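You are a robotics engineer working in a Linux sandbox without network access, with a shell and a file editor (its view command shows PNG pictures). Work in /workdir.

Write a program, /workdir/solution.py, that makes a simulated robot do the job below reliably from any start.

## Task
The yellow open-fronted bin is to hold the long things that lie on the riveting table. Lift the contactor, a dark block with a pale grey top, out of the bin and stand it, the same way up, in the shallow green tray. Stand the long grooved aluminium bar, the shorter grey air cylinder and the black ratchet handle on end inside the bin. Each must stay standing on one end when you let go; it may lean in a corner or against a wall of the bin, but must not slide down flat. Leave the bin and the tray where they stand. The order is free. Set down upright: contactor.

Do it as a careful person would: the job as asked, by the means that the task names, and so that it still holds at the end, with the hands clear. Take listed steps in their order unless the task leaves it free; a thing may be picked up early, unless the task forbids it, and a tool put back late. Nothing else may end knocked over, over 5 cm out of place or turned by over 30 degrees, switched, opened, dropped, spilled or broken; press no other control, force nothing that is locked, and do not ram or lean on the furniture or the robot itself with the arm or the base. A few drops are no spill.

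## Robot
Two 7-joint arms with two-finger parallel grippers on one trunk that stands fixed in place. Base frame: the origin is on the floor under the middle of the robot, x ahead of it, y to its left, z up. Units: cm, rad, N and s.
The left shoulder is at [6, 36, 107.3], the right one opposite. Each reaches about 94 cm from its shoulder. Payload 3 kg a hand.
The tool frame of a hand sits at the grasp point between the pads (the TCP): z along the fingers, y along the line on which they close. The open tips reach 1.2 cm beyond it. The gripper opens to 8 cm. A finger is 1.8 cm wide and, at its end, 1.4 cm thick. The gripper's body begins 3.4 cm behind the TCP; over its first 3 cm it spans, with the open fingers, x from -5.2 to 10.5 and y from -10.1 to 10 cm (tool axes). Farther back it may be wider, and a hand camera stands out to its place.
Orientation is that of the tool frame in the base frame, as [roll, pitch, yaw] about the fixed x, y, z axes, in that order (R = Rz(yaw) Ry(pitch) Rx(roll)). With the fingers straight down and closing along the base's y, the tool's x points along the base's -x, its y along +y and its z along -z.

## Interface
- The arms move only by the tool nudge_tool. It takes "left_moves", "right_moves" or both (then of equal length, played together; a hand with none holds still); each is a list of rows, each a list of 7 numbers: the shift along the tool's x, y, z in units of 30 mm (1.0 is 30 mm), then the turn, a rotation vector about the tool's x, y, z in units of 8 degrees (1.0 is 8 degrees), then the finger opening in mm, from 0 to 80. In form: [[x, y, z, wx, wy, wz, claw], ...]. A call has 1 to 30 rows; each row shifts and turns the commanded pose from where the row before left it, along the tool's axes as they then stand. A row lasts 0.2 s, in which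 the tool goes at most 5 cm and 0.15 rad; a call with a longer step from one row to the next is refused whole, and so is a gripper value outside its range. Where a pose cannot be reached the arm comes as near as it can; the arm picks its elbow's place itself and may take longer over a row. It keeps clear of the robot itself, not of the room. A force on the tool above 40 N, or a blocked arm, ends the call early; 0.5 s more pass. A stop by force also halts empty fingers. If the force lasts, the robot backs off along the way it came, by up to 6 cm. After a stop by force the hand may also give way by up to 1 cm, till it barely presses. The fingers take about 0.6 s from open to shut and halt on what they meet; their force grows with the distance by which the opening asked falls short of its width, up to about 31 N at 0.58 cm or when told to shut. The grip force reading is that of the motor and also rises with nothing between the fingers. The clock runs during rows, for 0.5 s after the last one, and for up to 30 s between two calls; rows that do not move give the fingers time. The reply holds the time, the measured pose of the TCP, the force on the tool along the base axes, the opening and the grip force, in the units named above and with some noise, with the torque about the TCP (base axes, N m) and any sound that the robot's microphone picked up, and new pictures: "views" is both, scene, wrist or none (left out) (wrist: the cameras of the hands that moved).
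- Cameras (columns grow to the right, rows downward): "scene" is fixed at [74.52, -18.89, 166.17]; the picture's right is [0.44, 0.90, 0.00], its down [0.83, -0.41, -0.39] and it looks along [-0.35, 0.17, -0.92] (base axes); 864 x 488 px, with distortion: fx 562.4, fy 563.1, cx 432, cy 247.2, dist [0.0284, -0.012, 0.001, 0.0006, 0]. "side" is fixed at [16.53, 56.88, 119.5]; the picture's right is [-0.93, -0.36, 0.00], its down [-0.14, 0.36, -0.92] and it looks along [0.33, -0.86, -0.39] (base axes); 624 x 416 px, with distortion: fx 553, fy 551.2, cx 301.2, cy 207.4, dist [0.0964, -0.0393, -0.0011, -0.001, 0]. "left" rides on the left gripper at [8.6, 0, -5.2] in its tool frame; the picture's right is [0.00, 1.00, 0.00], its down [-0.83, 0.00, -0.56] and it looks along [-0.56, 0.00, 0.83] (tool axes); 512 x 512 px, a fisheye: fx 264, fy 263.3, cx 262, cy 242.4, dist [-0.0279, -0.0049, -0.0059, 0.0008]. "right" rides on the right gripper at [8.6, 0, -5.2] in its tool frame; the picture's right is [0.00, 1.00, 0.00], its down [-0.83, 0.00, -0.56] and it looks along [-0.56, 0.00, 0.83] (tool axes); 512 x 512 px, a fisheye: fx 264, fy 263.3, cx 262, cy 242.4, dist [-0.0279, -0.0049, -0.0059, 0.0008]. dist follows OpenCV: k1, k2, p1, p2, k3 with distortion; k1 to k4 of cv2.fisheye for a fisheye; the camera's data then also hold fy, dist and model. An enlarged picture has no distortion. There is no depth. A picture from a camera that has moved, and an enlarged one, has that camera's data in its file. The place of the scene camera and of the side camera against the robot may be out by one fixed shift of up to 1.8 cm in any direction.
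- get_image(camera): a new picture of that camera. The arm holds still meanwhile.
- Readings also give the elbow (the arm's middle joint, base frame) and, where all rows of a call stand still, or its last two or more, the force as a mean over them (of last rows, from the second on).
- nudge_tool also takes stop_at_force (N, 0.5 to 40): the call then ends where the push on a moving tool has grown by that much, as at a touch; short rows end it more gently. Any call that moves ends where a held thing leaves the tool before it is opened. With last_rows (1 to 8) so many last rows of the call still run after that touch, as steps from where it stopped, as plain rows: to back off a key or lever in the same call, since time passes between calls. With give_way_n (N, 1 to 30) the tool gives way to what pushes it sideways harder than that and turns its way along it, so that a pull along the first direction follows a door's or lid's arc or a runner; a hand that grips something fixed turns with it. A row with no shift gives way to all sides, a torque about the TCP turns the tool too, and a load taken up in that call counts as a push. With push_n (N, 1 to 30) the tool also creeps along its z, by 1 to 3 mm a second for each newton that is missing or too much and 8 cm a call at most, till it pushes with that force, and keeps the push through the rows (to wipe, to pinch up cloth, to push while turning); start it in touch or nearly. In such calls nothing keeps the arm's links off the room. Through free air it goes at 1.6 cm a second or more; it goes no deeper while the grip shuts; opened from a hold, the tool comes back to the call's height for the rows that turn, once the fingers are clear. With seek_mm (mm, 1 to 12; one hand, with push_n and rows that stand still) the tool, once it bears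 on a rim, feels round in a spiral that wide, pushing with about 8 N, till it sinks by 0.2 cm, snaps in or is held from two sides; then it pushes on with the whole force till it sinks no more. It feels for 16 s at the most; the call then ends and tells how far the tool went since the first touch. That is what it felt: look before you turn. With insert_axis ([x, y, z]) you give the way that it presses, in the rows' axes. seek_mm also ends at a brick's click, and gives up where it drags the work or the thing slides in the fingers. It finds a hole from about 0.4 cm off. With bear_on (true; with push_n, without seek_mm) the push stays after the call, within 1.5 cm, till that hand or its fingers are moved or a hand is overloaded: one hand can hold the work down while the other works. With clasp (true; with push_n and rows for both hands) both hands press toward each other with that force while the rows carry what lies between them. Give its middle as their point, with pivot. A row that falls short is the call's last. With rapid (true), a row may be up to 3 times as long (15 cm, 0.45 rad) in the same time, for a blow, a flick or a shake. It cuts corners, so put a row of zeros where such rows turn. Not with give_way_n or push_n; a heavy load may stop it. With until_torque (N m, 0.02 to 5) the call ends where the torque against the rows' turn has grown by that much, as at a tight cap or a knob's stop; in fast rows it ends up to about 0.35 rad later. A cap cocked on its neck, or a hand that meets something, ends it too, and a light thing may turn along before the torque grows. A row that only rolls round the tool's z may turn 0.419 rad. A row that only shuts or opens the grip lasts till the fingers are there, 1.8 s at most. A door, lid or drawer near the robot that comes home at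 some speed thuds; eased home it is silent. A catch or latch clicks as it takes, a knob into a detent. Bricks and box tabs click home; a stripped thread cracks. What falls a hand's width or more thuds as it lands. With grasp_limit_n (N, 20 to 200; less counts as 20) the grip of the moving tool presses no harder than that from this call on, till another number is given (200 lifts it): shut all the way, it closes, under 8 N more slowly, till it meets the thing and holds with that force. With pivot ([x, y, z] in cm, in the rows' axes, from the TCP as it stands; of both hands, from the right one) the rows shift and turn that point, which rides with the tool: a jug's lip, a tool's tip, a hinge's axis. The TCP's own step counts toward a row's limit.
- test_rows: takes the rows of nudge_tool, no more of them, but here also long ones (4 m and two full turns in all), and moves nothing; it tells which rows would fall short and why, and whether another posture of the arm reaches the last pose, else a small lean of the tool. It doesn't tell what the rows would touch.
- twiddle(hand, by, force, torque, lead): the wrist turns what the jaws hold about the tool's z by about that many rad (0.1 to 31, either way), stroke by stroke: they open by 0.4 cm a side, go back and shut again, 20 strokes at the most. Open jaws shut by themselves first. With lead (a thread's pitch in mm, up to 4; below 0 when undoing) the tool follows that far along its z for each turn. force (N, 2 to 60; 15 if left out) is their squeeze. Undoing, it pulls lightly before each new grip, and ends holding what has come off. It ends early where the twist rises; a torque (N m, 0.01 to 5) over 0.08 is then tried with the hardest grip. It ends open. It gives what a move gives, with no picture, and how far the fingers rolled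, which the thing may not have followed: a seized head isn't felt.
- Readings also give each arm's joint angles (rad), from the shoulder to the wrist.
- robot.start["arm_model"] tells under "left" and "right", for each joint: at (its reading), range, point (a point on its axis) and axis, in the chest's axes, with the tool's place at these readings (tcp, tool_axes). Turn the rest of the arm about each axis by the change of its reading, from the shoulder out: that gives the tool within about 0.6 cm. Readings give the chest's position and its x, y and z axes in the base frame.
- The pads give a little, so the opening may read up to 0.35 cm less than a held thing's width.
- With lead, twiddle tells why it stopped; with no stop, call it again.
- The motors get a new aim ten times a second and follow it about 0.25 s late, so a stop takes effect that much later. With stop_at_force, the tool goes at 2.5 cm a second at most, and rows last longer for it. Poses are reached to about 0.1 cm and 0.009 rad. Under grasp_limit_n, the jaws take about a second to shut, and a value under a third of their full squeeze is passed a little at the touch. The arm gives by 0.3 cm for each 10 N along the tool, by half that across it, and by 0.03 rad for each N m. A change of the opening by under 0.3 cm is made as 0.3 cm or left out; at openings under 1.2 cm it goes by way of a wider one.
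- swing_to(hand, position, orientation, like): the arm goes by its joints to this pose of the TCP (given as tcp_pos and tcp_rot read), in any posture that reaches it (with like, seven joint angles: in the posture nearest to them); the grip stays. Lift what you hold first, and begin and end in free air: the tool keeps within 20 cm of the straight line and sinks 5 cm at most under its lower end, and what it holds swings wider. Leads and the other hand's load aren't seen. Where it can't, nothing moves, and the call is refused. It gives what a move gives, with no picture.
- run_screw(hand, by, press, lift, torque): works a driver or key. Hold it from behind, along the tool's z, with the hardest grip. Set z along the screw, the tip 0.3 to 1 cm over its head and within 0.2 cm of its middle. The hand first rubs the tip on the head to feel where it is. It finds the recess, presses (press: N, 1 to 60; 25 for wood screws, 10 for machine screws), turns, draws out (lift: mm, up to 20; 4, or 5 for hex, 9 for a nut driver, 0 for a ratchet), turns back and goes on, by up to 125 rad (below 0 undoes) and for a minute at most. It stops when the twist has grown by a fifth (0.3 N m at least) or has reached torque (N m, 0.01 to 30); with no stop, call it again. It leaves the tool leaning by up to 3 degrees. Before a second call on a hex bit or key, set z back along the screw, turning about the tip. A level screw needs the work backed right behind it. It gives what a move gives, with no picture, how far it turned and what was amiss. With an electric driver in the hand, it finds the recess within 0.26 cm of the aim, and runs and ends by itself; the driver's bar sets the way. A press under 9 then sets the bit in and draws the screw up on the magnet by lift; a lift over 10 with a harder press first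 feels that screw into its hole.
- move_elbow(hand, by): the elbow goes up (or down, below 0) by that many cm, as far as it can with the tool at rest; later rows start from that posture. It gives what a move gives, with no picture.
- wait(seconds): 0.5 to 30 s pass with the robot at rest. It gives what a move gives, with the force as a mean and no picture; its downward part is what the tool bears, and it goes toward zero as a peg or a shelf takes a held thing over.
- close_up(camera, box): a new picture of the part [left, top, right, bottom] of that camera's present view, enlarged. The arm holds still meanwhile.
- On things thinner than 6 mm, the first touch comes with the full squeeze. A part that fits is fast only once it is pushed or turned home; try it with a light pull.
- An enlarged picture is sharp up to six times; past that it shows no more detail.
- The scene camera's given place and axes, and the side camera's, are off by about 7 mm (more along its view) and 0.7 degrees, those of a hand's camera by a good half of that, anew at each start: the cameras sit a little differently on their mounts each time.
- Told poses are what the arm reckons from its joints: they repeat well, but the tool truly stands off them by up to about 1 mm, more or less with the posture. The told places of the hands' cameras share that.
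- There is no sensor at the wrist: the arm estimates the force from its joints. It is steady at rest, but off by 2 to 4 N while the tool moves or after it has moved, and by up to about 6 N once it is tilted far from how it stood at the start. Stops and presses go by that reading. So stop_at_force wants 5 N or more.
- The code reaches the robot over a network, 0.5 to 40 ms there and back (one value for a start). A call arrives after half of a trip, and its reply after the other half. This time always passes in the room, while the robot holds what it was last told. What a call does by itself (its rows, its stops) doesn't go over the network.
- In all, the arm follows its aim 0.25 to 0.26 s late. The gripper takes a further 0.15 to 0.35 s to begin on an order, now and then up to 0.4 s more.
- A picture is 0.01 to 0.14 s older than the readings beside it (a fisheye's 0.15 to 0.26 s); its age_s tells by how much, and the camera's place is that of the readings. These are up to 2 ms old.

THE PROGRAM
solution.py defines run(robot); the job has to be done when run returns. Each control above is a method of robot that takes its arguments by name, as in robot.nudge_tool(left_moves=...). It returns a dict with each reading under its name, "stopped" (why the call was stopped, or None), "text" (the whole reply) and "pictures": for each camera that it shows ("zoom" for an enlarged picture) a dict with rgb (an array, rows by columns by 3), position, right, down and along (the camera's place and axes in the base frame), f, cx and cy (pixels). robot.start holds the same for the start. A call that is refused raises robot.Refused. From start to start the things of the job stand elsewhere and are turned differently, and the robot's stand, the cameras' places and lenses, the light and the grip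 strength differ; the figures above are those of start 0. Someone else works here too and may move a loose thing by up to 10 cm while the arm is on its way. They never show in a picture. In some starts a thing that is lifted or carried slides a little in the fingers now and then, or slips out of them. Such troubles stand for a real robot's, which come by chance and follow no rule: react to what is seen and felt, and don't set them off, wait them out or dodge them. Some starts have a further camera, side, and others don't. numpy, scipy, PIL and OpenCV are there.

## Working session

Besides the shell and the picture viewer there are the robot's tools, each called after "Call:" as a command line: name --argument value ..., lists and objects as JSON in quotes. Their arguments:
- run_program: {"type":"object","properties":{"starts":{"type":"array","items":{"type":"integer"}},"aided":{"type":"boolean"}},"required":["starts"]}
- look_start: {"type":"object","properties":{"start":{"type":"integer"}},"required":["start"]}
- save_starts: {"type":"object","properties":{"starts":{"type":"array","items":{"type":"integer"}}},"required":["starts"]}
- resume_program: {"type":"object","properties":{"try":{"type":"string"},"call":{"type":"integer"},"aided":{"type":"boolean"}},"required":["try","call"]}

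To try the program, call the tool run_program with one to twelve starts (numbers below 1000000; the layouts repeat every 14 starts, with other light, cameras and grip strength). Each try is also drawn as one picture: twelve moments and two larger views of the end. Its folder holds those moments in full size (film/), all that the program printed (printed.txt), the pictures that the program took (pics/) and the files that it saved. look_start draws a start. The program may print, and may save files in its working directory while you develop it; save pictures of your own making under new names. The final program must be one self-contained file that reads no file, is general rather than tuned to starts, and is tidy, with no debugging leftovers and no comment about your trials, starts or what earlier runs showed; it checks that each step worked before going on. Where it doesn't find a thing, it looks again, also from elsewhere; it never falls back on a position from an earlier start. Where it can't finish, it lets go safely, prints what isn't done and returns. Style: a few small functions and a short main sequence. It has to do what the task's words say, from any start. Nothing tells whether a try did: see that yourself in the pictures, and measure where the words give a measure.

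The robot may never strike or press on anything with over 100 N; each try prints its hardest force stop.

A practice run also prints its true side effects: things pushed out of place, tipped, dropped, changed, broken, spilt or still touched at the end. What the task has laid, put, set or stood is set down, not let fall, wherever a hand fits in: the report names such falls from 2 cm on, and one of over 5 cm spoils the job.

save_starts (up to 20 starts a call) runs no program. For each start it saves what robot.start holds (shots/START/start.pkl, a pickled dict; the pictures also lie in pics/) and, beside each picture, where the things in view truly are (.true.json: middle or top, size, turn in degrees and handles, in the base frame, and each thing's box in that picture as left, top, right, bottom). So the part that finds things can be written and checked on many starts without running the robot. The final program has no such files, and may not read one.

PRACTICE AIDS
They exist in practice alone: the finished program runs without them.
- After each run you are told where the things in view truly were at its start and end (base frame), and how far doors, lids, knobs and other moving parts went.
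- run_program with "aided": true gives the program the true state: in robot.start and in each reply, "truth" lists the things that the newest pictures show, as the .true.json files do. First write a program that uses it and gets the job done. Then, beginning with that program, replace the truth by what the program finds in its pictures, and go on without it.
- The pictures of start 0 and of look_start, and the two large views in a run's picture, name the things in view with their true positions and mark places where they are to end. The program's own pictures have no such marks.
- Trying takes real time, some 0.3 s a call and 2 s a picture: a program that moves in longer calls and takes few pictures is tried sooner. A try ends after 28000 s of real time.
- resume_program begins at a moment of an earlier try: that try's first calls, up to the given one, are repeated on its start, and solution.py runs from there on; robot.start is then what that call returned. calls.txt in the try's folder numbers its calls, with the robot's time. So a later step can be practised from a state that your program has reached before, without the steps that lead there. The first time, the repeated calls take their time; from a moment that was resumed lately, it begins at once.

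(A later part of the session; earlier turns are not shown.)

```bash
cd /workdir && cat src/d_arm.py src/e_plan.py
```

```text
# ---------------------------------------------------------------- the arms

class Trouble(Exception):
    """A step did not go as it should."""


def stance(position, course, tilt):
    """A hand with its fingers closing level: the camera is opposite the course, and rises with the tilt."""
    return shift(*position) @ turn("z", course) @ turn("y", 180 + tilt)


def course_of(hand):
    return heading(hand[:3, 1]) - 90


def raised(pose, height):
    return shift(z=height - pose[2, 3]) @ pose


def between(start, end, pivot=(0, 0, 0), step=3.0, long_way=False):
    """Hand poses after start, up to end, that take the pivot along a straight line."""
    yaw = (course_of(end) - course_of(start) + 180) % 360 - 180
    yaw -= 360 * np.sign(yaw) * long_way
    tilt = rotvec(inv(start) @ turn("z", -yaw) @ end)
    a, b = apply(start, np.array(pivot)), apply(end, np.array(pivot))
    angle = np.hypot(yaw, norm(tilt))
    count = int(max((norm(b - a) + np.radians(angle) * norm(pivot)) / step, angle / 6.5)) + 1
    share = np.arange(1, count + 1) / count
    poses = spin((0, 0, yaw), share) @ start @ spin(tilt, share)
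    poses[:, :3, 3] = a + share[:, None] * (b - a) - poses[:, :3, :3] @ pivot
    return poses


class Arm:
    """One arm: its readings, its geometry and its moves."""

    def __init__(self, robot, side):
        self.robot, self.side, self.model = robot, side, robot.start["arm_model"][side]
        self.sign = 1 if side == "left" else -1
        self.low, self.high = np.transpose(self.model["range"])
        self.chest = shift(*robot.start["chest position"])
        self.chest[:3, :3] = np.transpose(robot.start["chest axes"])
        self.tool = shift(*self.model["tcp"])
        self.tool[:3, :3] = np.transpose(self.model["tool_axes"])
        self.read(robot.start)
        self.camera_error = np.zeros(3)
        self.shoulder = apply(self.chest, np.array(self.model["point"][0]))[0]
        self.home, self.ready = (self.reach(self.joints[None], stance((x, y * self.sign, 108), yaw * self.sign, 0), 40)[0][0]
                                 for x, y, yaw in ((33, 52, 30), (38, 10, -40)))

    def read(self, reply):
        self.pose = shift(*reply[self.side + "_tcp_pos"])
        self.pose[:3, :3] = Rotation.from_euler("xyz", reply[self.side + "_tcp_rot"]).as_matrix()
        self.joints = np.array(reply[self.side + "_joint angles"])
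        self.gap = reply[self.side + "_finger_gap"]
        return reply["stopped"]

    def chain(self, postures):
        """The hand's pose and the joints' points and axes in each posture."""
        frame, points, axes = np.tile(self.chest, (len(postures), 1, 1)), [], []
        for point, axis, angle in zip(self.model["point"], self.model["axis"], (postures - self.model["at"]).T):
            frame = frame @ shift(*point)
            points.append(frame[:, :3, 3])
            axes.append(frame[:, :3, :3] @ axis)
            frame = frame @ spin(axis, np.degrees(angle)) @ inv(shift(*point))
        return frame @ self.tool, np.stack(points, 1), np.stack(axes, 1)

    def reach(self, postures, target, rounds):
        """Bring each posture to the target with the least turning, as the arm does. Also tells which got there."""
        for _ in range(rounds):
            hand, points, axes = self.chain(postures)
            miss = np.c_[(target - hand)[:, :3, 3] / 50, np.radians(rotvec(target @ inv(hand)))]
            effect = np.concatenate([np.cross(axes, hand[:, None, :3, 3] - points) / 50, axes], 2)
            step = (effect @ np.linalg.solve(effect.swapaxes(1, 2) @ effect + 1e-3 * np.eye(6), miss[..., None]))[..., 0]
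            postures = np.clip(postures + step / (norm(step, axis=1, keepdims=True) / 0.5).clip(1), self.low, self.high)
        return postures, norm(miss, axis=1) < 0.02

    def spans(self, pose):
        return norm((pose @ shift(z=-21))[:3, 3] - self.shoulder) < 80.5

    def postures(self, target):
        """A spread of postures with the hand at the target."""
        spread = np.random.default_rng(0).uniform(-1, 1, (40, 7)) * (1.2, 0.5, 1.4, 0.5, 1.2, 0.7, 2.8)
        postures, there = self.reach(spread + (0, 0.2, 0, 1.9, 0, 1.0, -0.8), target, 25)
        return postures[there]

    def links(self, postures):
        """Middles of balls that cover the forearm and the wrist."""
        hand, points, _ = self.chain(postures)
        behind = apply(hand, np.array([(0, 0, -16), (0, 0, -22)]))
        return np.concatenate([behind, np.linspace(points[:, 3], points[:, 4], 5, axis=1)], 1)

    def follow(self, postures, path, room):
        """Where each posture ends along the path, and how hard the way is for it (infinite where it fails)."""
        trail, strain = [], np.zeros(len(postures))
        for pose in path:
            postures, there = self.reach(postures, pose, 2)
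            slack = np.minimum(postures - self.low, self.high - postures).min(1).clip(None, postures[:, 3] - 0.45)
            strain = np.maximum(strain, np.where(there & (slack > 0.08), 0.3 / slack.clip(0.01), np.inf))
            trail.append(postures)
            if np.isinf(strain).all():
                return postures, strain
        balls = self.links(np.concatenate(trail))
        free = room(balls, 11).reshape(len(path), len(postures), -1).min((0, 2)) - 6
        return postures, np.where(free > 0, strain + 0.3 * (4 - free).clip(0), np.inf)

    def play(self, path, gap, **options):
        """Move through the poses. Returns why the arm stopped, if it did."""
        for first in range(0, len(path), 30):
            poses = np.concatenate([[self.pose], path[first:first + 30]])
            steps = inv(poses[:-1]) @ poses[1:]
            rows = np.c_[steps[:, :3, 3] / 3, rotvec(steps) / 8, np.full(len(steps), 10 * min(gap, 8))]
            stopped = self.read(self.robot.nudge_tool(**{self.side + "_moves": rows.tolist()}, **options))
            if stopped:
                return stopped
            if not near(self.pose, poses[-1], 0.8, 2):
                return "the arm fell short"

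    def move(self, target, gap, step=3.0, **options):
        stopped = self.play(between(self.pose, target, step=step), gap, **options)
        if stopped:
            raise Trouble(stopped)

    def grip(self, gap):
        self.play([self.pose] * 3, gap)

    def swing(self, posture):
        """Turn the joints to the posture, in stages short enough to stay on the straight way."""
        stages = int(np.ceil(abs(posture - self.joints).max() / 1.3 - 0.02))
        for like in np.linspace(self.joints, posture, stages + 1)[1:]:
            hand = self.chain(like[None])[0][0]
            angles = Rotation.from_matrix(hand[:3, :3]).as_euler("xyz")
            stopped = self.read(self.robot.swing_to(hand=self.side, position=hand[:3, 3].tolist(),
                                                    orientation=angles.tolist(), like=like.tolist()))
            if stopped:
                raise Trouble(stopped)

    def calibrate(self, picture):
        """Find where the hand's camera truly sits, from the open fingers in its picture."""
        score, seen = View(picture).fit(fingers(self.gap), PALE, self.pose, shifting, 1.3)
        if score > 0.6:
            self.camera_error = -(inv(self.pose) @ seen)[:3, 3]

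    def view(self):
        reply = self.robot.get_image(camera=self.side)
        return View(reply["pictures"][self.side], self.pose[:3, :3] @ self.camera_error,
                    [(fingers(self.gap) + [PALM], self.pose)])


# ---------------------------------------------------------------- planning

Grasp = namedtuple("Grasp", "cost pose foot gap")  # foot: the thing's pose with its z toward the end that goes up
Way = namedtuple("Way", "cost index carry place")
Plan = namedtuple("Plan", "name arm posture grasp places final")

HOVER = TABLE + 27
END_GRIPS = {"bar": ((0, 15.6, 44), (0.6, 15.6, 33), (1, 16.3, 46), (1.2, 15.6, 22)),  # cost, distance from the foot, tilt
             "ratchet": ((0, 12.0, 46), (2, 14.4, 44), (2.5, 14.4, 33)),
             "cylinder": ((0, 7.2, 42), (0.6, 7.2, 33), (1.2, 7.2, 24))}
STANDS = {"bar": ((3.2, 5.6), (-3.2, 5.6)), "ratchet": ((-3.2, 2.0), (3.2, 2.0)), "cylinder": ((0, -5.8),)}  # in the bin
# The riveter stands behind the bin. In the bin's axes: its base, its air regulator and its frame.
RIVETER = [box((-32, 56), (19, 90), (0, 10)), box((-15, 14), (19, 90), (0, 21)), box((-32, 56), (25, 90), (0, 100))]
POSTS = ((6, 36, 8, 114), (6, -36, 8, 114), (0, 0, 4, 200))  # the arms' columns and the mast: x, y, radius, top


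def skin(x, y, z):
    """Points a centimetre apart over the faces of a box."""
    lines = [np.linspace(a, b, int(np.ceil(abs(b - a))) + 1) for a, b in map(span, (x, y, z))]
    points = np.stack(np.meshgrid(*lines, indexing="ij"), -1)
    outer = np.ones(points.shape[:3], bool)
    outer[1:-1, 1:-1, 1:-1] = False
    return points[outer]


HAND = np.vstack([skin(1.9, 10.2, (-3.4, -11)), skin((-5.3, -3.1), 1.6, (-4.6, -8.2)),
                  apply(shift(8.5, 0, -5.6) @ turn("y", -34), skin(1.3, 1.3, (0, -2.6))),
                  np.linspace((2.7, 0, -9), (8, 0, -7), 6), np.c_[circle(4.5), np.full(12, -11)],
                  np.c_[circle(8), np.full(12, -12.5)]])


def hand_points(gap):
    return np.vstack([HAND] + [skin(0.9, (s * gap / 2, s * (gap / 2 + 1.4)), (1.2, -0.6)) for s in SIDES]
                     + [skin(1, (s * (gap / 2 + 0.9), s * (gap / 2 + 2.7)), (-1.8, -3.4)) for s in SIDES])


def thing_points(name):
    return np.concatenate([part.edges[::2, 0] for part in SHAPES[name]])


def room_among(things, without=None):
    """A function that tells how far points keep from the table, the riveter, the robot's posts and the things."""
    def room(points, reach=3):
        points = points.reshape(-1, 3)
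        free = points[:, 2] - TABLE + 0.6
        for x, y, radius, top in POSTS:
            free = np.minimum(free, np.maximum(np.hypot(points[:, 0] - x, points[:, 1] - y) - radius, points[:, 2] - top))
        for name, pose in things.items():
            local = apply(inv(pose), points)
            if name == "bin":
                free = np.min([free] + [part.distance(local) for part in RIVETER], 0)
            close = np.flatnonzero(BOUNDS[name].distance(local) < reach)
            if name != without:
                for part in SHAPES[name]:
                    free[close] = np.minimum(free[close], part.distance(local[close]))
        return free
    return room


def side_grasps(cost, foot, along, course, tilt, gap):
    """A grasp of a lying thing, and two more with the hand off to a side: the closing fingers draw the thing over."""
    hand = stance(raised(foot @ shift(z=along), TABLE + 1.9)[:3, 3], course, tilt)
    yield Grasp(cost, hand, foot, gap)
    for aside in (-1.7, 1.7):
        yield Grasp(cost + 2, hand @ shift(y=aside), hand @ shift(y=aside) @ inv(hand) @ foot, gap + 2.5)


def end_grasps(name, pose):
    """Slanting grasps by the end that is to be the top, so that a quarter turn of the wrist stands the thing up."""
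    for foot in [pose] + [pose @ shift(z=LENGTH[name]) @ turn("x", 180)] * (name == "bar"):
        for cost, along, tilt in END_GRIPS[name]:
            yield from side_grasps(cost, foot, along, heading(foot[:3, 2]), tilt, RELEASE[name] + 0.3)


def middle_grasps(name, pose):
    """Grasps from above near the balance point, to lay a long thing down elsewhere."""
    balance = {"bar": 8.9, "cylinder": 4.7, "ratchet": 5.8}[name]
    for flip, tilt, off in itertools.product((0, 180), (0, -25, 25), (0, -2, 2)):
        yield from side_grasps(abs(tilt) / 40 + abs(off) / 2, pose, balance + off, heading(pose[:3, 2]) + flip, tilt, 5.5)


def top_grasps(name, pose):
    """Grasps of the contactor by its pale top."""
    for yaw, tilt in itertools.product((0, 180, 90, 270), (6, 2, 11, 22, -10, -22)):
        yield Grasp(abs(tilt - 6) / 25 + yaw % 180 / 60, pose @ stance((0, 0, 6.5), yaw, tilt), pose, 6.0 + yaw % 180 / 90)


def final_grasps(name, pose):
    return list((end_grasps if name in LONG else top_grasps)(name, pose))


def final_places(name, things, held):
    """Hand poses that stand the held thing where it belongs, each with its cost."""
    level = turn("z", -course_of(inv(held))) @ inv(held)
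    if name == "contactor":
        return [(np.hypot(x, y) / 3, things["tray"] @ shift(x, y, 0.3) @ turn("z", yaw) @ level)
                for x, y in ((0, 0), (-2.8, 0), (2.8, 0)) for yaw in range(0, 360, 30)]
    return [(abs(yaw) / 60, things["bin"] @ shift(x, y, 0.4) @ turn("z", 90 + yaw) @ level)
            for x, y in STANDS[name] for yaw in (0, -20, 20, -40, 40, -65, 65)]


def hover(arm, pose):
    """A pose high over the given one, drawn in toward the shoulder where the arm would be stretched."""
    wrist = (pose @ shift(z=-21))[:2, 3] - arm.shoulder[:2]
    return shift(*wrist * min(0, 71 / norm(wrist) - 1)) @ raised(pose, HOVER)


def through(start, *poses, **options):
    return np.concatenate([between(a, b, **options) for a, b in zip((start, *poses), poses)])


def approach(arm, grasp):
    return through(hover(arm, grasp), shift(z=10) @ grasp, grasp)


def leaving(arm, place, name):
    """The way back from a thing that the hand has let go of: out along the fingers, then up."""
    back = place @ shift(z=-4)
    return np.concatenate([between(place, back, step=1.0), through(back, shift(z=6) @ back, hover(arm, back))])


def rising(start, held, angle):
    """The way on which a lying thing is raised by the angle while its foot stays at the table."""
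    heel = (inv(start) @ raised(start @ held, TABLE))[:3, 3]
    return between(start, shift(z=0.3) @ start @ shift(*heel) @ turn("y", -angle) @ shift(*-heel), heel, 2.0)


def carrying(name, start, held, place, long_way, room):
    """The lowest clear way from start to above the place."""
    hand, load = hand_points(4), apply(held, thing_points(name))
    for height in TABLE + np.array((7, 10.5, 17.5, 23)):
        top, above = (raised(pose @ held, height) @ inv(held) for pose in (start, place))
        lift, across = between(start, top, step=2.0), between(top, above, held[:3, 3], long_way=long_way)
        upright = np.concatenate([lift, between(above, place)])
        if (room(apply(shift(z=-2.5) @ across, load)).min() > 1.3 and room(apply(across, hand)).min() > 1.3
                and room(apply(shift(z=1) @ upright, load)).min() > -0.1 and room(apply(upright, hand)).min() > 0.35):
            return np.concatenate([lift, across])


def clear_places(name, held, places, room):
    """The places with room for the thing and the opened hand, the cheapest first."""
    hand, options = hand_points(RELEASE[name]), []
    for cost, place in places:
        free = room(apply(np.array([place, place @ shift(z=-2), place @ shift(z=-4)]), hand)).min()
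        if free > 0.35 and room(apply(shift(z=1.5) @ place @ held, thing_points(name))).min() > 0.9:
            options.append((cost + 1.5 * max(0, 1.5 - free), place))
    return sorted(options, key=lambda option: option[0])


def best_way(arm, postures, strain, name, start, held, places, room, limit=np.inf):
    """The easiest way, under the limit, on which one of the postures takes the held thing to one of the places."""
    best, foot = None, start @ held
    erects = places and foot[2, 2] < 0.3 < (places[0][1] @ held)[2, 2] and foot[2, 3] < TABLE + 2.5
    for extra, angle in ((0, 70), (0.6, 35), (1.4, 0)) if erects else ((0, 0),):
        rise = rising(start, held, angle)
        if room(apply(rise, hand_points(4))).min() < 0.35:
            continue
        risen, first = arm.follow(postures, rise, room)
        first = np.maximum(first, strain)
        for (cost, place), long_way in itertools.product(places, (False, True)):
            if extra + cost + first.min() + 0.6 >= limit:
                break
            if long_way and abs((course_of(place) - course_of(start) + 180) % 360 - 180) < 60:
                continue
            carry = carrying(name, rise[-1], held, place, long_way, room)
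            if carry is not None:
                path = np.concatenate([carry, between(carry[-1], place), leaving(arm, place, name)[3:]])
                total = extra + cost + len(carry) / 40 + np.maximum(first, arm.follow(risen, path, room)[1])
                if total.min() < limit:
                    best, limit = Way(total.min(), total.argmin(), np.concatenate([rise, carry]), place), total.min()
    return best


def make_plan(arms, things, name, grasps, places, limit, final):
    """The easiest grasp, arm and posture, under the limit, from which the thing can be taken to one of its places."""
    room, options, best = room_among(things, name), [], None
    for grasp in grasps:
        free = room(apply(between(shift(z=14) @ grasp.pose, grasp.pose, step=2.0), hand_points(grasp.gap))).min()
        options += [(grasp.cost + 1.5 * max(0, 1.0 - free), grasp)] * bool(free > 0.35)
    for (cost, grasp), arm in itertools.product(sorted(options, key=lambda option: option[0]), arms):
        if cost + 1.2 > limit:
            break
        held, high = inv(grasp.pose) @ grasp.foot, hover(arm, grasp.pose)
        goals = clear_places(name, held, [goal for goal in places(held) if arm.spans(goal[1])], room)
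        postures = arm.postures(high) if goals and arm.spans(grasp.pose) else []
        if len(postures):
            low, strain = arm.follow(postures, approach(arm, grasp.pose), room)
            strain = strain + 0.05 * norm(postures - arm.home, axis=1)
            able = [i for i in np.flatnonzero(strain < limit) if swing_route(arm, arm.home, postures[i], things)]
            way = able and best_way(arm, low[able], strain[able], name, grasp.pose, held, goals, room, limit - cost)
            if way:
                best, limit = Plan(name, arm, postures[able[way.index]], grasp, places, final), cost + way.cost
    return best


def direct_plan(arms, things, name, limit=7.0):
    return make_plan(arms, things, name, final_grasps(name, things[name]), partial(final_places, name, things), limit, True)


def good_spots(arms, things, name, ground):
    """Poses on the free table, within the points of ground, from which the thing has an easy way to its place."""
    room, hull, spots = room_among(things, name), ConvexHull(ground).equations, []
    rest = raised(things[name], TABLE) if name == "contactor" else things[name]
    rest = turn("z", -heading(rest[:3, 2 if name in LONG else 0])) @ shift(*-centre_of(name, rest)[:2]) @ rest
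    for x, y, yaw in itertools.product(range(-28, 50, 4), range(-17, 14, 4), range(0, 360, 30)):
        pose = things["bin"] @ shift(x, y, -TABLE) @ turn("z", 90 + yaw) @ rest
        if (hull @ (*centre_of(name, pose)[:2], 1)).max() < 0:
            grasp = final_grasps(name, pose)[0]
            free = min(room(apply(shift(z=2) @ pose, thing_points(name))).min(),
                       room(apply(shift(z=1) @ grasp.pose, hand_points(8))).min())
            if free > 1.5:
                spots.append((min(yaw, 360 - yaw) / 90 + apart(pose, things[name])[0] / 25 - min(free, 3) / 2, pose, grasp))
    spots.sort(key=lambda spot: spot[0])
    tried = []
    for cost, pose, _ in spots:
        if len(tried) < 25 and not any(near(pose, other, 7, 20) for other in tried):
            tried.append(pose)
            if direct_plan(arms, {**things, name: pose}, name, 4.5):
                yield cost, pose


def relay_plan(arms, things, name, ground):
    """A plan that only lays the thing down where it is easier to take."""
    spots = list(itertools.islice(good_spots(arms, things, name, ground), 4))
    grasps = (middle_grasps if name in LONG else top_grasps)(name, things[name])
    return make_plan(arms, things, name, grasps, lambda held: [(cost + 1.5, pose @ inv(held)) for cost, pose in spots], 12, False)


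def next_plan(arms, things, left, ground):
    """The contactor has to go first. The cylinder, which stands in front of the others, goes last if it can."""
    first = left[:1] if "contactor" in left else [name for name in left if name != "cylinder"] or left
    plans = itertools.chain((direct_plan(arms, things, name) for name in first),
                            (relay_plan(arms, things, name, ground) for name in first),
                            (direct_plan(arms, things, name, 14) for name in (left[:1] if "contactor" in left else left)),
                            (relay_plan(arms, things, name, ground) for name in left if name not in first))
    return next(filter(None, plans), None)


def swing_route(arm, start, end, things):
    """Postures by which the arm gets from start to end in free air: straight, or by way of a halt near the robot."""
    room = room_among(things)
    for route in ([end], [arm.ready, end], [arm.home, end]):
        postures = np.concatenate([np.linspace(a, b, 12) for a, b in zip([start] + route, route)])
        if room(apply(arm.chain(postures)[0], HAND[::5]), 4).min() > 3 and room(arm.links(postures), 8).min() > 7:
            return route
```

```bash
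cd /workdir && cat src/f_cell.py src/z_dev.py build.sh dev.py p1.py
```

```text
# ---------------------------------------------------------------- the job

SURE = {"bin": 0.6, "tray": 0.6, "tape": 0.8, "contactor": 0.6, "bar": 0.85, "cylinder": 0.55, "ratchet": 0.8}
TWINS = {"bar": shift(z=LENGTH["bar"]) @ turn("x", 180), "contactor": turn("z", 180), "tray": turn("z", 180)}


class Cell:
    """What is known of the table, and the steps of the job."""

    def __init__(self, robot):
        self.robot, self.arms = robot, [Arm(robot, side) for side in ("left", "right")]
        self.things, self.seen_from, self.done = {}, {}, set()
        self.scene_error = self.ground = None
        for arm in self.arms:
            arm.calibrate(robot.start["pictures"][arm.side])

    def others(self, name):
        return [(SHAPES[other], pose) for other, pose in self.things.items() if other != name]

    def possible(self, name, pose):
        """Is the pose on the table in front of the riveter, and not inside another thing?"""
        if name == "bin" or "bin" not in self.things:
            return True
        x, y, _ = apply(inv(self.things["bin"]), centre_of(name, pose))[0]
        inside = room_among(self.things, name)(apply(shift(z=0.5) @ pose, thing_points(name))) < 0
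        return -40 < x < 55 and -28 < y < 19 and inside.mean() < 0.05

    def locate(self, view, name, centre, reach):
        """The pose of a thing that rests somewhere round the centre, or None."""
        known = [self.things[name]] if name in self.things else []
        guesses = known + [pose for rest in resting(name, TABLE + 0.3 * (name == "contactor"))
                           for pose in view.search(name, rest, centre, reach, 3 + reach // 10)]
        fits = [view.fit(SHAPES[name], TINTS[name], pose, sliding(name), 0.9, self.others(name))
                for pose in guesses if self.possible(name, pose)]
        score, pose = max(fits, key=lambda fit: fit[0], default=(0, None))
        if score < SURE[name]:
            return None
        return min(pose, pose @ TWINS.get(name, np.eye(4)), key=lambda twin: apart(twin, (known or [pose])[0])[1])

    def travel(self, arm, posture):
        """Take the empty hand to the posture while the other arm waits at home."""
        for mover, goal in [(other, other.home) for other in self.arms if other is not arm] + [(arm, posture)]:
            route = [] if abs(mover.joints - goal).max() < 0.03 else swing_route(mover, mover.joints, goal, self.things)
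            if route is None:
                raise Trouble("no free way for the arm")
            for halt in route:
                mover.swing(halt)

    def overviews(self):
        """Views of the whole table: the fixed camera's first, then the hands' from several places."""
        self.travel(self.arms[0], self.arms[0].home)
        error = np.zeros(3) if self.scene_error is None else self.scene_error
        yield View(self.robot.get_image(camera="scene")["pictures"]["scene"], error)
        for (x, y, course), arm in itertools.product(((38, 10, -10), (30, -12, 10), (46, 24, -45)), self.arms):
            postures = arm.postures(stance((x, y * arm.sign, 108), course * arm.sign, -10))
            posture = min(postures, key=lambda option: norm(option - arm.ready), default=arm.ready)
            if swing_route(arm, arm.joints, posture, self.things):
                self.travel(arm, posture)
                yield arm.view()

    def find_missing(self):
        """Look, from one place after another, for the things whose pose is not known."""
        views = self.overviews()
        while set(SHAPES) - {"tape"} - set(self.things) - self.done and (view := next(views, None)):
            for name in [name for name in SHAPES if name not in {*self.things, *self.done}]:
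                pose = self.locate(view, name, (58, 0), 42)
                if pose is not None:
                    self.things[name], self.seen_from[name] = pose, np.inf
        if not {"bin", "tray"} <= set(self.things):
            raise Trouble("the bin or the tray is not to be seen")
        if self.ground is None:
            self.ground = np.vstack([apply(pose, BOUNDS[name].corners if name in ("bin", "tray") else BOUNDS[name].corners.mean(0))
                                     for name, pose in self.things.items()])[:, :2]

    def review(self, view, name):
        """Correct a thing's pose from a hand's view, if that is nearer than those before or shows it elsewhere."""
        old = self.things[name]
        pose = self.locate(view, name, centre_of(name, old), 12)
        if pose is None:
            return False
        if name == "bin" and self.scene_error is None:
            self.scene_error = (pose - old)[:3, 3]
            self.ground = self.ground + self.scene_error[:2]
            self.things.update({other: shift(*self.scene_error) @ place for other, place in self.things.items()})
        distance = norm(centre_of(name, pose) - view.eye)
        if distance < self.seen_from[name] or not near(pose, old, 1.0, 4):
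            self.things[name], self.seen_from[name] = pose, distance
        return True

    def look_round(self, arm, name):
        """Correct the poses of the things that are in good view of the hand."""
        view = arm.view()
        for other in [other for other in self.things if other != name and other not in self.done]:
            corners = apply(self.things[other], BOUNDS[other].corners)
            if view.shows(corners).all() and norm(corners.mean(0) - view.eye) < 42 and not PALM.hides(
                    apply(inv(arm.pose), corners), apply(inv(arm.pose), view.eye)[0]).any():
                self.review(view, other)
        return view

    def pick(self, plan):
        """Come down on the thing, looking again on the way, and grip it. Returns its pose in the hand."""
        name, arm, grasp = plan.name, plan.arm, plan.grasp
        planned = self.things[name]
        self.travel(arm, plan.posture)
        arm.grip(grasp.gap)
        for height in (10, 4, 0):
            if not self.review(self.look_round(arm, name) if height == 10 else arm.view(), name):
                del self.things[name]
                raise Trouble("not where it was")
            target = self.things[name] @ inv(planned) @ grasp.pose
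            down = between(shift(z=10) @ target, target, step=2.0)
            if (not near(target, grasp.pose, 2.0, 8)
                    or room_among(self.things, name)(apply(down, hand_points(grasp.gap))).min() < 0.2):
                raise Trouble("it has to be taken another way")
            arm.move(shift(z=height) @ target, grasp.gap, **({} if height == 10 else {"stop_at_force": 12}))
        arm.grip(0)
        if not 0.6 < arm.gap < 4.8:
            raise Trouble("the fingers missed it")
        return inv(grasp.pose) @ grasp.foot

    def held_now(self, view, arm, name, held):
        """The held thing's pose in the hand: as before, unless the view shows that it has slid or swung."""
        if name not in LONG or any(part.hides(apply(inv(pose) @ arm.pose @ held, np.array([(0, 0, 1.0)])), apply(inv(pose), view.eye)[0])[0]
                                   for parts, pose in self.others(name) for part in parts):
            return held
        moves, fits = slipping(arm.pose), []
        for angle, slide in itertools.product((0, 10, -10, 22, -22, -35, -48, -62), (0, -1.6, 1.6)):
            guess = moves(arm.pose @ held, np.array([(angle / 7, 0, slide)]))[0]
            score, pose = view.fit(SHAPES[name], TINTS[name], guess, moves, 1.0, self.others(name))
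            now = inv(arm.pose) @ pose
            angle, slide = rotvec(now @ inv(held))[1], (inv(held) - inv(now))[2, 3]
            fits.append((score - 0.05 * min(abs(angle) / 4, 3) - 0.08 * abs(slide), angle, slide))
        score, angle, slide = max(fits)
        if score < 0.5 or abs(angle) < 3 and abs(slide) < 0.8:
            return held
        return turn("y", angle) @ held @ shift(z=slide)

    def set_down(self, plan, held):
        """Carry the thing to its place and lower it till it stands there. Returns its pose in the hand."""
        name, arm = plan.name, plan.arm
        for attempt in range(8):
            room = room_among(self.things, name)
            places = plan.places(held) if attempt < 6 else []
            way = best_way(arm, arm.joints[None], np.zeros(1), name, arm.pose, held, clear_places(name, held, places, room), room)
            if way is None:
                raise Trouble("no way to its place")
            before = held
            for stage in ("carry", "lower", "touch"):
                if stage == "carry":
                    stopped = arm.play(way.carry, 0)
                elif stage == "lower":
                    stopped = arm.play(between(arm.pose, shift(z=2.2) @ way.place, step=1.0), 0, stop_at_force=10)
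                else:
                    touched = arm.play(between(arm.pose, shift(z=-0.9) @ way.place, step=0.15), 0, stop_at_force=6)
                    stopped = not touched
                if stopped or arm.gap < 0.6:
                    arm.grip(0)
                if arm.gap < 0.6:
                    del self.things[name]
                    raise Trouble("it slipped out")
                view = arm.view()
                held = self.held_now(view, arm, name, held)
                if stopped or held is not before:
                    break
            else:
                return held
        raise Trouble("it could not be set down")

    def let_go(self, plan, held):
        """Open the fingers, draw back and see that what has been put in place stands there."""
        name, arm = plan.name, plan.arm
        pose = arm.pose @ held
        self.things[name] = pose
        gap, way = RELEASE[name], leaving(arm, arm.pose, name)
        arm.grip(gap)
        arm.play(way[:8], gap)
        view = arm.view()
        if plan.final:
            self.done.add(name)
        for other in self.done & set(LONG if name in LONG else [name]):
            score, _ = view.fit(SHAPES[other], TINTS[other], self.things[other], sliding(other), 0.7, self.others(other))
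        arm.move(way[-1], gap)

    def back_off(self, arm):
        """Open the hand and lift it clear."""
        if arm.pose[2, 3] < HOVER - 1:
            gap = max(arm.gap, 5.5)
            arm.grip(gap)
            arm.play(through(arm.pose, shift(z=min(10, HOVER - arm.pose[2, 3])) @ arm.pose, hover(arm, arm.pose)), gap)


def run(robot):
    cell, order = Cell(robot), ("contactor", *LONG)
    for _ in range(30):
        try:
            cell.find_missing()
            left = [name for name in order if name in cell.things and name not in cell.done]
            plan = left and next_plan(cell.arms, cell.things, left, cell.ground)
            if not plan:
                break
            held = cell.pick(plan)
            cell.let_go(plan, cell.set_down(plan, held))
        except (Trouble, robot.Refused) as trouble:
            print("Trying again:", trouble)
            for arm in cell.arms:
                cell.back_off(arm)
    cell.travel(cell.arms[0], cell.arms[0].home)
    for name in order:
        if name not in cell.done:
            print("Not done:", name)


import pickle, time, traceback, builtins
_LOG=open('log.txt','w'); _T0=time.time(); _S={'truth':{}, 'rec':[], 'time':0, 'pic':0}
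def print(*a): _LOG.write(f"[{_S['time']:5.0f} {time.time()-_T0:4.0f}] "+' '.join(map(str,a))+'\n'); _LOG.flush()
_N={'stacking bin':'bin','finished parts tray':'tray','contactor':'contactor','profile offcut':'bar','air cylinder':'cylinder','ratchet handle':'ratchet','insulating tape':'tape'}
def _err(n,pose):
    t=_S['truth'].get(n)
    if t is None or pose is None: return ''
    c=centre_of(n,pose); d=(c-t['centre'])[:2 if n not in LENGTH else 3].round(1)
    yaw=(heading(pose[:3,2 if n in LONG else 0])-t['yaw']+90)%180-90
    return f"err{d.tolist()} yaw{yaw:.1f} tilt{t['tilt']}"
class _Robot:
    def __init__(s,r): s.r=r; s.start=r.start; s.Refused=r.Refused; s.take(r.start)
    def take(s,r):
        _S['time']=r.get('time',_S['time'])
        if r.get('pictures'): _S['truth']={_N[t['name']]:t for t in r.get('truth') or [] if t['name'] in _N and 'centre' in t}
    def __getattr__(s,k):
        def f(**kw):
            r=getattr(s.r,k)(**kw); s.take(r)
            if k=='get_image': _S['pic']+=1
            if r.get('stopped'): print('   stop:',k,r['stopped'][:70])
            for l in r['text'].split('\n'):
                if 'sound' in l or 'hear' in l or 'out of reach' in l: print('   text:',l[:160])
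            if k=='swing_to':
                d=abs(np.array(r[kw['hand']+'_joint angles'])-kw['like']).max()
                if d>.1: print('   swing off',round(d,2),r['text'][:200])
            return r
        return f
def _wrap(obj,name,after):
    f=getattr(obj,name) if not isinstance(obj,dict) else obj[name]
    def g(*a,**k):
        r=f(*a,**k); after(r,*a); return r
    if isinstance(obj,dict): obj[name]=g
    else: setattr(obj,name,g)
_F=[]
_wrap(View,'fit',lambda r,v,parts,*a:_F.append(r))
def _loc(r,c,view,n,*a):
    F=sorted(_F,key=lambda f:-f[0]); _F.clear()
    far=[f for f in F if norm(centre_of(n,f[1])-centre_of(n,F[0][1]))>1.2]
    print(f"  p{_S['pic']} locate {n} {'ok' if r is not None else 'NO'} {F[0][0] if F else 0:.2f}/{far[0][0] if far else 0:.2f} d{norm(centre_of(n,F[0][1])-view.eye) if F else 0:.0f}",_err(n,F[0][1] if F else None))
_wrap(Cell,'locate',_loc)
def _held(r,c,view,arm,n,held):
    F=list(_F); _F.clear(); o=''
    for f in ([F[0],max(F,key=lambda f:f[0])] if F else []):
        now=inv(arm.pose)@f[1]; o+=f' {f[0]:.2f} a{rotvec(now@inv(held))[1]:.1f} s{(inv(held)-inv(now))[2,3]:.1f} |'
    print(f"  p{_S['pic']} held {n}{o}",'CHANGED' if r is not held else '',f'gap{arm.gap} z{(arm.pose@r)[2,3]-TABLE:.1f}',_err(n,arm.pose@r))
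_wrap(Cell,'held_now',_held)
_wrap(globals(),'next_plan',lambda p,*a:print('PLAN',p and (p.name,p.arm.side,'final' if p.final else 'RELAY',round(p.grasp.cost,1),p.posture.round(1).tolist())))
_wrap(Cell,'pick',lambda r,c,p:print('  picked gap',p.arm.gap,'q',p.arm.joints.round(1).tolist()))
def _lg(r,c,p,held):
    print(f"  p{_S['pic']} let go",p.name,[round(f[0],2) for f in _F],_err(p.name,c.things.get(p.name))); _F.clear()
_wrap(Cell,'let_go',_lg)
_wrap(Arm,'calibrate',lambda r,a,p:(print('cal',a.side,a.camera_error.round(2),round(_F[-1][0],2)),_F.clear()))
_wrap(Arm,'play',lambda r,a,path,gap:r=='the arm fell short' and print('   SHORT',np.round(apart(a.pose,path[-1]),1),a.joints.round(2).tolist()))
_view=Arm.view
def _v(a):
    v=_view(a); _S['rec'].append(dict(pic=_S['pic'],cam={k:x for k,x in v.camera.items() if k!='rgb'},eye=v.eye,pose=a.pose,gap=a.gap,side=a.side,truth=_S['truth'],things=dict(_S['cell'].things),done=set(_S['cell'].done))); return v
Arm.view=_v
_wrap(Cell,'__init__',lambda r,c,*a:_S.update(cell=c))
_run=run
def run(robot):
    try: _run(_Robot(robot))
    except Exception: print(traceback.format_exc())
    print('END'); pickle.dump(_S['rec'],open('rec.pkl','wb'))
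#!/bin/bash
cat src/[a-y]_*.py > solution.py
[ "$1" = dev ] && cat src/z_dev.py >> solution.py
python3 -m py_compile solution.py && wc -l solution.py
import pickle,glob,json,time,os,sys
for _f in sorted(glob.glob('/workdir/src/[a-y]_*.py')): exec(compile(open(_f).read(),_f,'exec'))
from mont import mont
NAMES={'stacking bin':'bin','finished parts tray':'tray','contactor':'contactor','profile offcut':'bar','air cylinder':'cylinder','ratchet handle':'ratchet','insulating tape':'tape'}
def tpose(rd,h):
    T=shift(*rd[h+'_tcp_pos']); T[:3,:3]=Rotation.from_euler('xyz',rd[h+'_tcp_rot']).as_matrix(); return T
def tworld(truth):
    W={}
    for t in truth:
        n=NAMES.get(t['name'])
        if not n: continue
        T=shift(*t['centre'])@turn('z',t['yaw'])
        if n in ('bar','cylinder','ratchet'):
            if t['tilt']>3: continue
            T=T@turn('y',90)@shift(z=-LENGTH[n]/2)
        else: T=T@shift(z=-t['size'][2]/2)
        W[n]=T
    return W
from dev import *
from truth import truth
class R: pass
def setup(s):
    r=R(); r.start=pickle.load(open(f'shots/{s}/start.pkl','rb')); W=tworld(truth(s).values())
    return [Arm(r,h) for h in ('left','right')],W
def ground_of(W):
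    return np.vstack([apply(W[n],BOUNDS[n].corners)[:,:2] if n in('bin','tray') else centre_of(n,W[n])[None,:2] for n in W])
def simulate(arms,W):
    out=[]; left=['contactor','bar','ratchet','cylinder']; ground=ground_of(W)
    for k in range(9):
        if not left: break
        t=time.time(); p=next_plan(arms,W,left,ground)
        if not p: out.append(f'NONE {left} {time.time()-t:.0f}s'); break
        n=p.name; room=room_among(W,n); held=inv(p.grasp.pose)@p.grasp.foot
        low,st=p.arm.follow(p.posture[None],approach(p.arm,p.grasp.pose),room)
        w=best_way(p.arm,low,st,n,p.grasp.pose,held,clear_places(n,held,p.places(held),room),room); W[n]=w.place@held
        fin=isinstance(p.places,partial)
        if fin: left.remove(n)
        out.append(f'{n[:4] if fin else "RELAY-"+n[:4]} {p.arm.side[0]} g{p.grasp.cost:.1f} w{w.cost:.1f} {time.time()-t:.0f}s |')
    return out
if __name__=='__main__':
  for s in map(int,sys.argv[1:]): print(s,*simulate(*setup(s)),flush=True)
```

```bash
cd /workdir && cat runs/011_start5/log.txt | cut -c1-170; ls runs/011_start5 runs/011_start5/pics | head -80; cat runs/011_start5/calls.txt | cut -c1-200 | sed -n 70,115p
```

```text
[    0    0] cal left [ 0.08 -0.24 -0.11] 1.15
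[    0    0] cal right [-0.3   0.29  0.54] 1.07
[    5   14]   p1 locate bin ok 0.87/0.47 d100 
[    5   16]   p1 locate tray ok 1.06/0.53 d100 
[    5   18]   p1 locate tape ok 1.28/0.00 d105 
[    5   19]   p1 locate contactor ok 1.08/0.00 d96 err[-2.0, -0.8, -0.1] yaw-0.3 tilt0
[    5   21]   p1 locate bar ok 1.56/0.95 d96 err[-2.0, -0.7, 0.0] yaw-0.1 tilt0
[    5   26]   p1 locate cylinder ok 0.95/0.84 d97 err[-2.0, -0.6, 0.1] yaw0.3 tilt0
[    5   28]   p1 locate ratchet ok 1.42/0.00 d95 err[-2.0, -0.7, 0.0] yaw-0.1 tilt0
[    5   30] PLAN ('contactor', 'left', 'final', 0.2, [0.1, 0.4, 0.4, 1.6, -0.4, 1.1, -1.7])
[   30   87]   p2 locate bin ok 1.19/0.86 d35 err[0.1, -0.1] yaw-0.5 tilt0
[   30   87]   p2 locate tape ok 1.22/0.00 d36 err[0.0, -0.2] yaw3.7 tilt0
[   30   88]   p2 locate bar ok 0.88/0.56 d38 err[0.1, 0.0, 0.0] yaw-0.4 tilt0
[   30   89]   p2 locate contactor ok 1.05/0.00 d31 err[-0.0, -0.2, -0.1] yaw-0.3 tilt0
[   30   89] Trying again: it has to be taken another way
[   30   94] PLAN ('contactor', 'left', 'final', 0.2, [0.2, 0.5, 0.3, 1.6, -0.4, 1.1, -1.7])
[   41  120]   p3 locate bin ok 1.09/0.64 d35 err[-0.0, -0.1] yaw-0.5 tilt0
[   41  121]   p3 locate tape ok 1.20/0.00 d35 err[-0.0, -0.1] yaw-30.6 tilt0
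[   41  122]   p3 locate bar ok 0.90/0.61 d39 err[0.2, 0.1, 0.0] yaw-0.4 tilt0
[   41  123]   p3 locate contactor ok 1.13/0.00 d31 err[0.0, -0.0, -0.1] yaw0.2 tilt0
[   46  137]   p4 locate contactor ok 1.25/0.00 d21 err[0.1, -0.0, -0.1] yaw-0.5 tilt0
[   50  148]   p5 locate contactor ok 1.12/0.00 d16 err[-0.0, -0.0, -0.1] yaw-0.7 tilt0
[   54  162]   picked gap 3.4 q [0.2, 0.8, 0.2, 1.6, -0.5, 0.7, -1.6]
[   60  185]   p6 held contactor  gap3.4 z17.6 err[-0.1, -0.1, -0.1] yaw-0.7 tilt1
[   66  206]   p7 held contactor  gap3.4 z2.5 err[-0.1, -0.1, -0.1] yaw-0.6 tilt0
[   71  219]    stop: nudge_tool stopped in row 21 (left hand): the force on the tool changed by as muc
[   71  219]   p8 held contactor  gap3.4 z0.2 err[-0.1, -0.1, -0.1] yaw0.1 tilt0
[   76  232]   p9 let go contactor [np.float64(0.92)] err[0.0, -0.1, -0.1] yaw0.1 tilt0
[   76  233] PLAN ('bar', 'left', 'final', 0, [0.4, -0.1, 0.3, 2.4, -0.9, 1.0, -1.1])
[   81  243]    swing off 0.11 time: 80.6
left_tcp_pos: [48.64, 12.03, 102.02]
left_tcp_rot: [3.136, -0.764, 0.751]
left_contact_force: [1.0, 0.1, 0.4]
left_ft_torque: [0.0, -0.01, 0.16]
left_finger_gap: 5.6
left_grasp_force: 0.1
l
[   82  247]   p10 locate bin ok 0.96/0.47 d43 err[0.1, -0.0] yaw-0.2 tilt0
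[   82  248]   p10 locate ratchet ok 1.05/0.45 d39 err[-0.1, 0.1, 0.0] yaw-0.5 tilt0
[   82  249]   p10 locate bar ok 1.16/0.88 d36 err[-0.1, 0.1, 0.0] yaw-0.4 tilt0
[   86  260]   p11 locate bar ok 1.37/0.00 d21 err[0.0, 0.1, 0.0] yaw-0.7 tilt0
[   90  268]   p12 locate bar ok 1.58/1.10 d15 err[0.0, 0.2, 0.0] yaw-0.5 tilt0
[   95  280]   picked gap 3.0 q [0.4, 0.5, 0.2, 2.3, -1.5, 0.9, -0.5]
[  103  315]   p13 held bar 1.36 a0.9 s0.2 | 1.39 a0.8 s0.2 |  gap3.0 z10.5 err[-0.0, -0.2, -0.2] yaw61.6 tilt90
[  108  337]   p14 held bar 1.43 a0.5 s0.2 | 1.47 a0.5 s0.2 |  gap3.0 z2.6 err[-0.0, -0.2, -0.2] yaw45.5 tilt90
[  114  356]    stop: nudge_tool stopped in row 19 (left hand): the force on the tool changed by as muc
[  114  359]   p15 held bar 1.31 a0.0 s0.2 | 1.49 a0.8 s1.4 | CHANGED gap3.0 z-0.7 err[-0.1, -0.1, -1.1] yaw1.4 tilt89
[  118  378]   p16 held bar 1.16 a-1.3 s0.7 | 1.43 a1.1 s1.6 | CHANGED gap3.0 z8.6 err[-0.2, 0.0, 0.4] yaw6.0 tilt91
[  122  394]   p17 held bar 1.37 a0.6 s0.1 | 1.41 a0.3 s0.0 |  gap3.0 z6.9 err[-0.2, -0.1, 0.5] yaw23.8 tilt91
[  125  412]   p18 held bar 1.41 a-1.1 s-0.4 | 1.50 a-1.2 s-0.5 |  gap3.0 z2.6 err[-0.1, -0.1, 0.5] yaw43.5 tilt91
[  130  431]    stop: nudge_tool stopped in row 15 (left hand): the force on the tool changed by as muc
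[  130  434]   p19 held bar 1.39 a-1.6 s-0.4 | 1.49 a-1.6 s-0.5 |  gap3.0 z0.9 err[-0.2, 0.0, 0.5] yaw44.6 tilt91
[  136  455]   p20 let go bar [np.float64(1.22)] err[-0.4, 0.1, 0.5] yaw-84.4 tilt90
[  136  456] PLAN ('ratchet', 'left', 'final', 0, [1.3, 0.6, -0.4, 1.4, -0.3, 1.7, -0.8])
[  142  469]   p21 locate bin ok 0.98/0.50 d45 err[0.1, -0.0] yaw-0.5 tilt0
[  142  470]   p21 locate tray ok 0.87/0.00 d43 err[0.1, 0.0] yaw-0.2 tilt0
[  142  471]   p21 locate ratchet ok 1.35/0.66 d36 err[-0.1, -0.1, 0.0] yaw-0.5 tilt0
[  146  480]   p22 locate ratchet ok 1.25/0.50 d21 err[-0.0, -0.0, 0.0] yaw-0.2 tilt0
[  150  488]   p23 locate ratchet ok 1.16/0.57 d15 err[-0.1, -0.0, 0.0] yaw-0.5 tilt0
[  155  498]   picked gap 1.18 q [1.2, 1.0, -0.3, 1.4, -0.3, 1.4, -0.6]
[  163  532]   p24 held ratchet 1.12 a-2.5 s-0.1 | 1.13 a-2.2 s-0.1 |  gap1.18 z23.0 err[-0.1, -0.2, 0.0] yaw30.9 tilt90
[  173  566]   p25 held ratchet 0.79 a-0.9 s0.0 | 0.80 a-0.8 s0.0 |  gap1.18 z2.7 err[-0.0, -0.2, 0.0] yaw36.8 tilt90
[  179  586]    stop: nudge_tool stopped in row 19 (left hand): the force on the tool changed by as muc
[  179  588]   p26 held ratchet 0.70 a0.2 s0.0 | 0.70 a0.3 s0.0 |  gap1.18 z0.4 err[-0.0, -0.1, 0.0] yaw32.8 tilt90
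[  185  607]   p27 let go ratchet [np.float64(0.75), np.float64(0.52)] err[0.1, -0.1, 0.0] yaw-38.2 tilt90
[  185  610] PLAN ('cylinder', 'left', 'final', 0, [-0.3, 1.0, 1.6, 2.2, -1.9, 1.1, -1.7])
[  195  637]   p28 locate cylinder ok 0.92/0.84 d35 err[-0.0, 0.1, 0.1] yaw-0.5 tilt0
[  199  652]   p29 locate cylinder ok 0.97/0.86 d20 err[0.0, -0.1, 0.1] yaw-0.5 tilt0
[  205  664]   p30 locate cylinder ok 1.02/0.95 d14 err[0.0, 0.1, 0.1] yaw-0.2 tilt0
[  211  677]   picked gap 2.7 q [-0.0, 1.2, 1.1, 2.0, -2.4, 1.0, -1.3]
[  218  704]    stop: nudge_tool stopped in row 30 (left hand): the held thing left the tool; the comma
[  218  704]    text: heard: thud
[  220  708] Trying again: it slipped out
[  227  736]   p31 locate cylinder ok 0.97/0.87 d96 
[  227  737] PLAN ('cylinder', 'left', 'final', 0, [1.3, 0.3, -0.5, 2.0, -0.9, 0.7, -1.4])
[  240  774]   p32 locate bin ok 0.94/0.53 d44 
[  240  775]   p32 locate tray ok 0.98/0.00 d40 
[  240  777]   p32 locate cylinder ok 0.90/0.76 d36 
[  247  797]   p33 locate cylinder ok 0.97/0.90 d20 
[  255  819]   p34 locate cylinder ok 1.12/1.03 d15 
[  263  839]   picked gap 2.7 q [1.3, 0.8, -0.5, 1.9, -1.1, 0.4, -1.0]
[  268  861]    stop: nudge_tool stopped in row 22 (left hand): the held thing left the tool; the comma
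[  268  861]    text: heard: thud
[  269  864] Trying again: it slipped out
[  276  889]   p35 locate cylinder ok 0.86/0.85 d98 
[  276  897] PLAN None
[  276  897] Not done: cylinder
[  276  897] END
runs/011_start5:
calls.txt
film
film.png
log.txt
pics
printed.txt
rec.pkl
solution.py

runs/011_start5/pics:
000_left.json
000_left.png
000_right.json
000_right.png
000_scene.json
000_scene.png
000_side.json
000_side.png
003_scene.json
003_scene.png
008_left.json
008_left.png
012_left.json
012_left.png
015_left.json
015_left.png
017_left.json
017_left.png
023_left.json
023_left.png
026_left.json
026_left.png
028_left.json
028_left.png
032_left.json
032_left.png
038_left.json
038_left.png
041_left.json
041_left.png
043_left.json
043_left.png
050_left.json
050_left.png
053_left.json
053_left.png
056_left.json
056_left.png
058_left.json
058_left.png
061_left.json
061_left.png
063_left.json
063_left.png
066_left.json
066_left.png
069_left.json
069_left.png
075_left.json
075_left.png
078_left.json
078_left.png
080_left.json
080_left.png
086_left.json
086_left.png
089_left.json
089_left.png
091_left.json
091_left.png
095_left.json
095_left.png
102_left.json
102_left.png
104_left.json
104_left.png
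106_left.json
106_left.png
117_scene.json
70 173.0 s get_image
71 178.8 s nudge_tool
72 178.8 s get_image
73 181.8 s nudge_tool
74 183.9 s nudge_tool
75 183.9 s get_image
76 184.8 s nudge_tool
77 189.4 s swing_to
78 191.4 s swing_to
79 193.4 s swing_to
80 194.9 s nudge_tool
81 194.9 s get_image
82 199.3 s nudge_tool
83 199.3 s get_image
84 204.8 s nudge_tool
85 204.9 s get_image
86 209.6 s nudge_tool
87 211.3 s nudge_tool
88 218.5 s nudge_tool
89 219.6 s nudge_tool
90 221.3 s nudge_tool
91 222.2 s nudge_tool
92 224.7 s swing_to
93 227.1 s swing_to
94 227.1 s get_image
95 236.3 s swing_to
96 238.3 s swing_to
97 239.8 s nudge_tool
98 239.8 s get_image
99 247.1 s nudge_tool
100 247.1 s get_image
101 254.7 s nudge_tool
102 254.7 s get_image
103 261.0 s nudge_tool
104 262.9 s nudge_tool
105 268.1 s nudge_tool
106 269.2 s nudge_tool
107 270.9 s nudge_tool
108 271.8 s nudge_tool
109 274.2 s swing_to
110 276.5 s swing_to
111 276.5 s get_image
```

```bash
cd /workdir && cat mont.py; ls runs/011_start5/film; ls runs/011_start5/pics | tail -12; cat runs/011_start5/printed.txt | tail -20; python3 -c "
from mont import mont
import cv2
ims=[cv2.imread(f'runs/011_start5/pics/{n}.png') for n in ['089_left','091_left','104_left','106_left']]
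import numpy as np
cv2.imwrite('m.png',np.vstack([np.hstack(ims[:2]),np.hstack(ims[2:])]))
"
```

```text
import sys,cv2,numpy as np
def mont(ims,out,cols=3,w=560,gamma=0.6):
    T=[]
    for im in ims:
        if isinstance(im,str): im=cv2.imread(im)
        h=int(im.shape[0]*w/im.shape[1]); im=cv2.resize(im,(w,h),interpolation=cv2.INTER_CUBIC if im.shape[1]<w else cv2.INTER_AREA)
        T.append((255*(im/255.)**gamma).astype(np.uint8))
    while len(T)%cols: T.append(np.zeros_like(T[0]))
    R=[]
    for i in range(0,len(T),cols):
        H=max(t.shape[0] for t in T[i:i+cols])
        R.append(np.hstack([np.pad(t,((0,H-t.shape[0]),(0,0),(0,0))) for t in T[i:i+cols]]))
    cv2.imwrite(out,np.vstack(R))
if __name__=='__main__':
    mont(sys.argv[4:],sys.argv[1],int(sys.argv[2]),int(sys.argv[3]))
00_0s.png
01_39s.png
02_53s.png
03_73s.png
04_94s.png
05_115s.png
06_131s.png
07_155s.png
08_195s.png
09_227s.png
10_255s.png
11_276s.png
106_left.json
106_left.png
117_scene.json
117_scene.png
122_left.json
122_left.png
124_left.json
124_left.png
127_left.json
127_left.png
137_scene.json
137_scene.png
```

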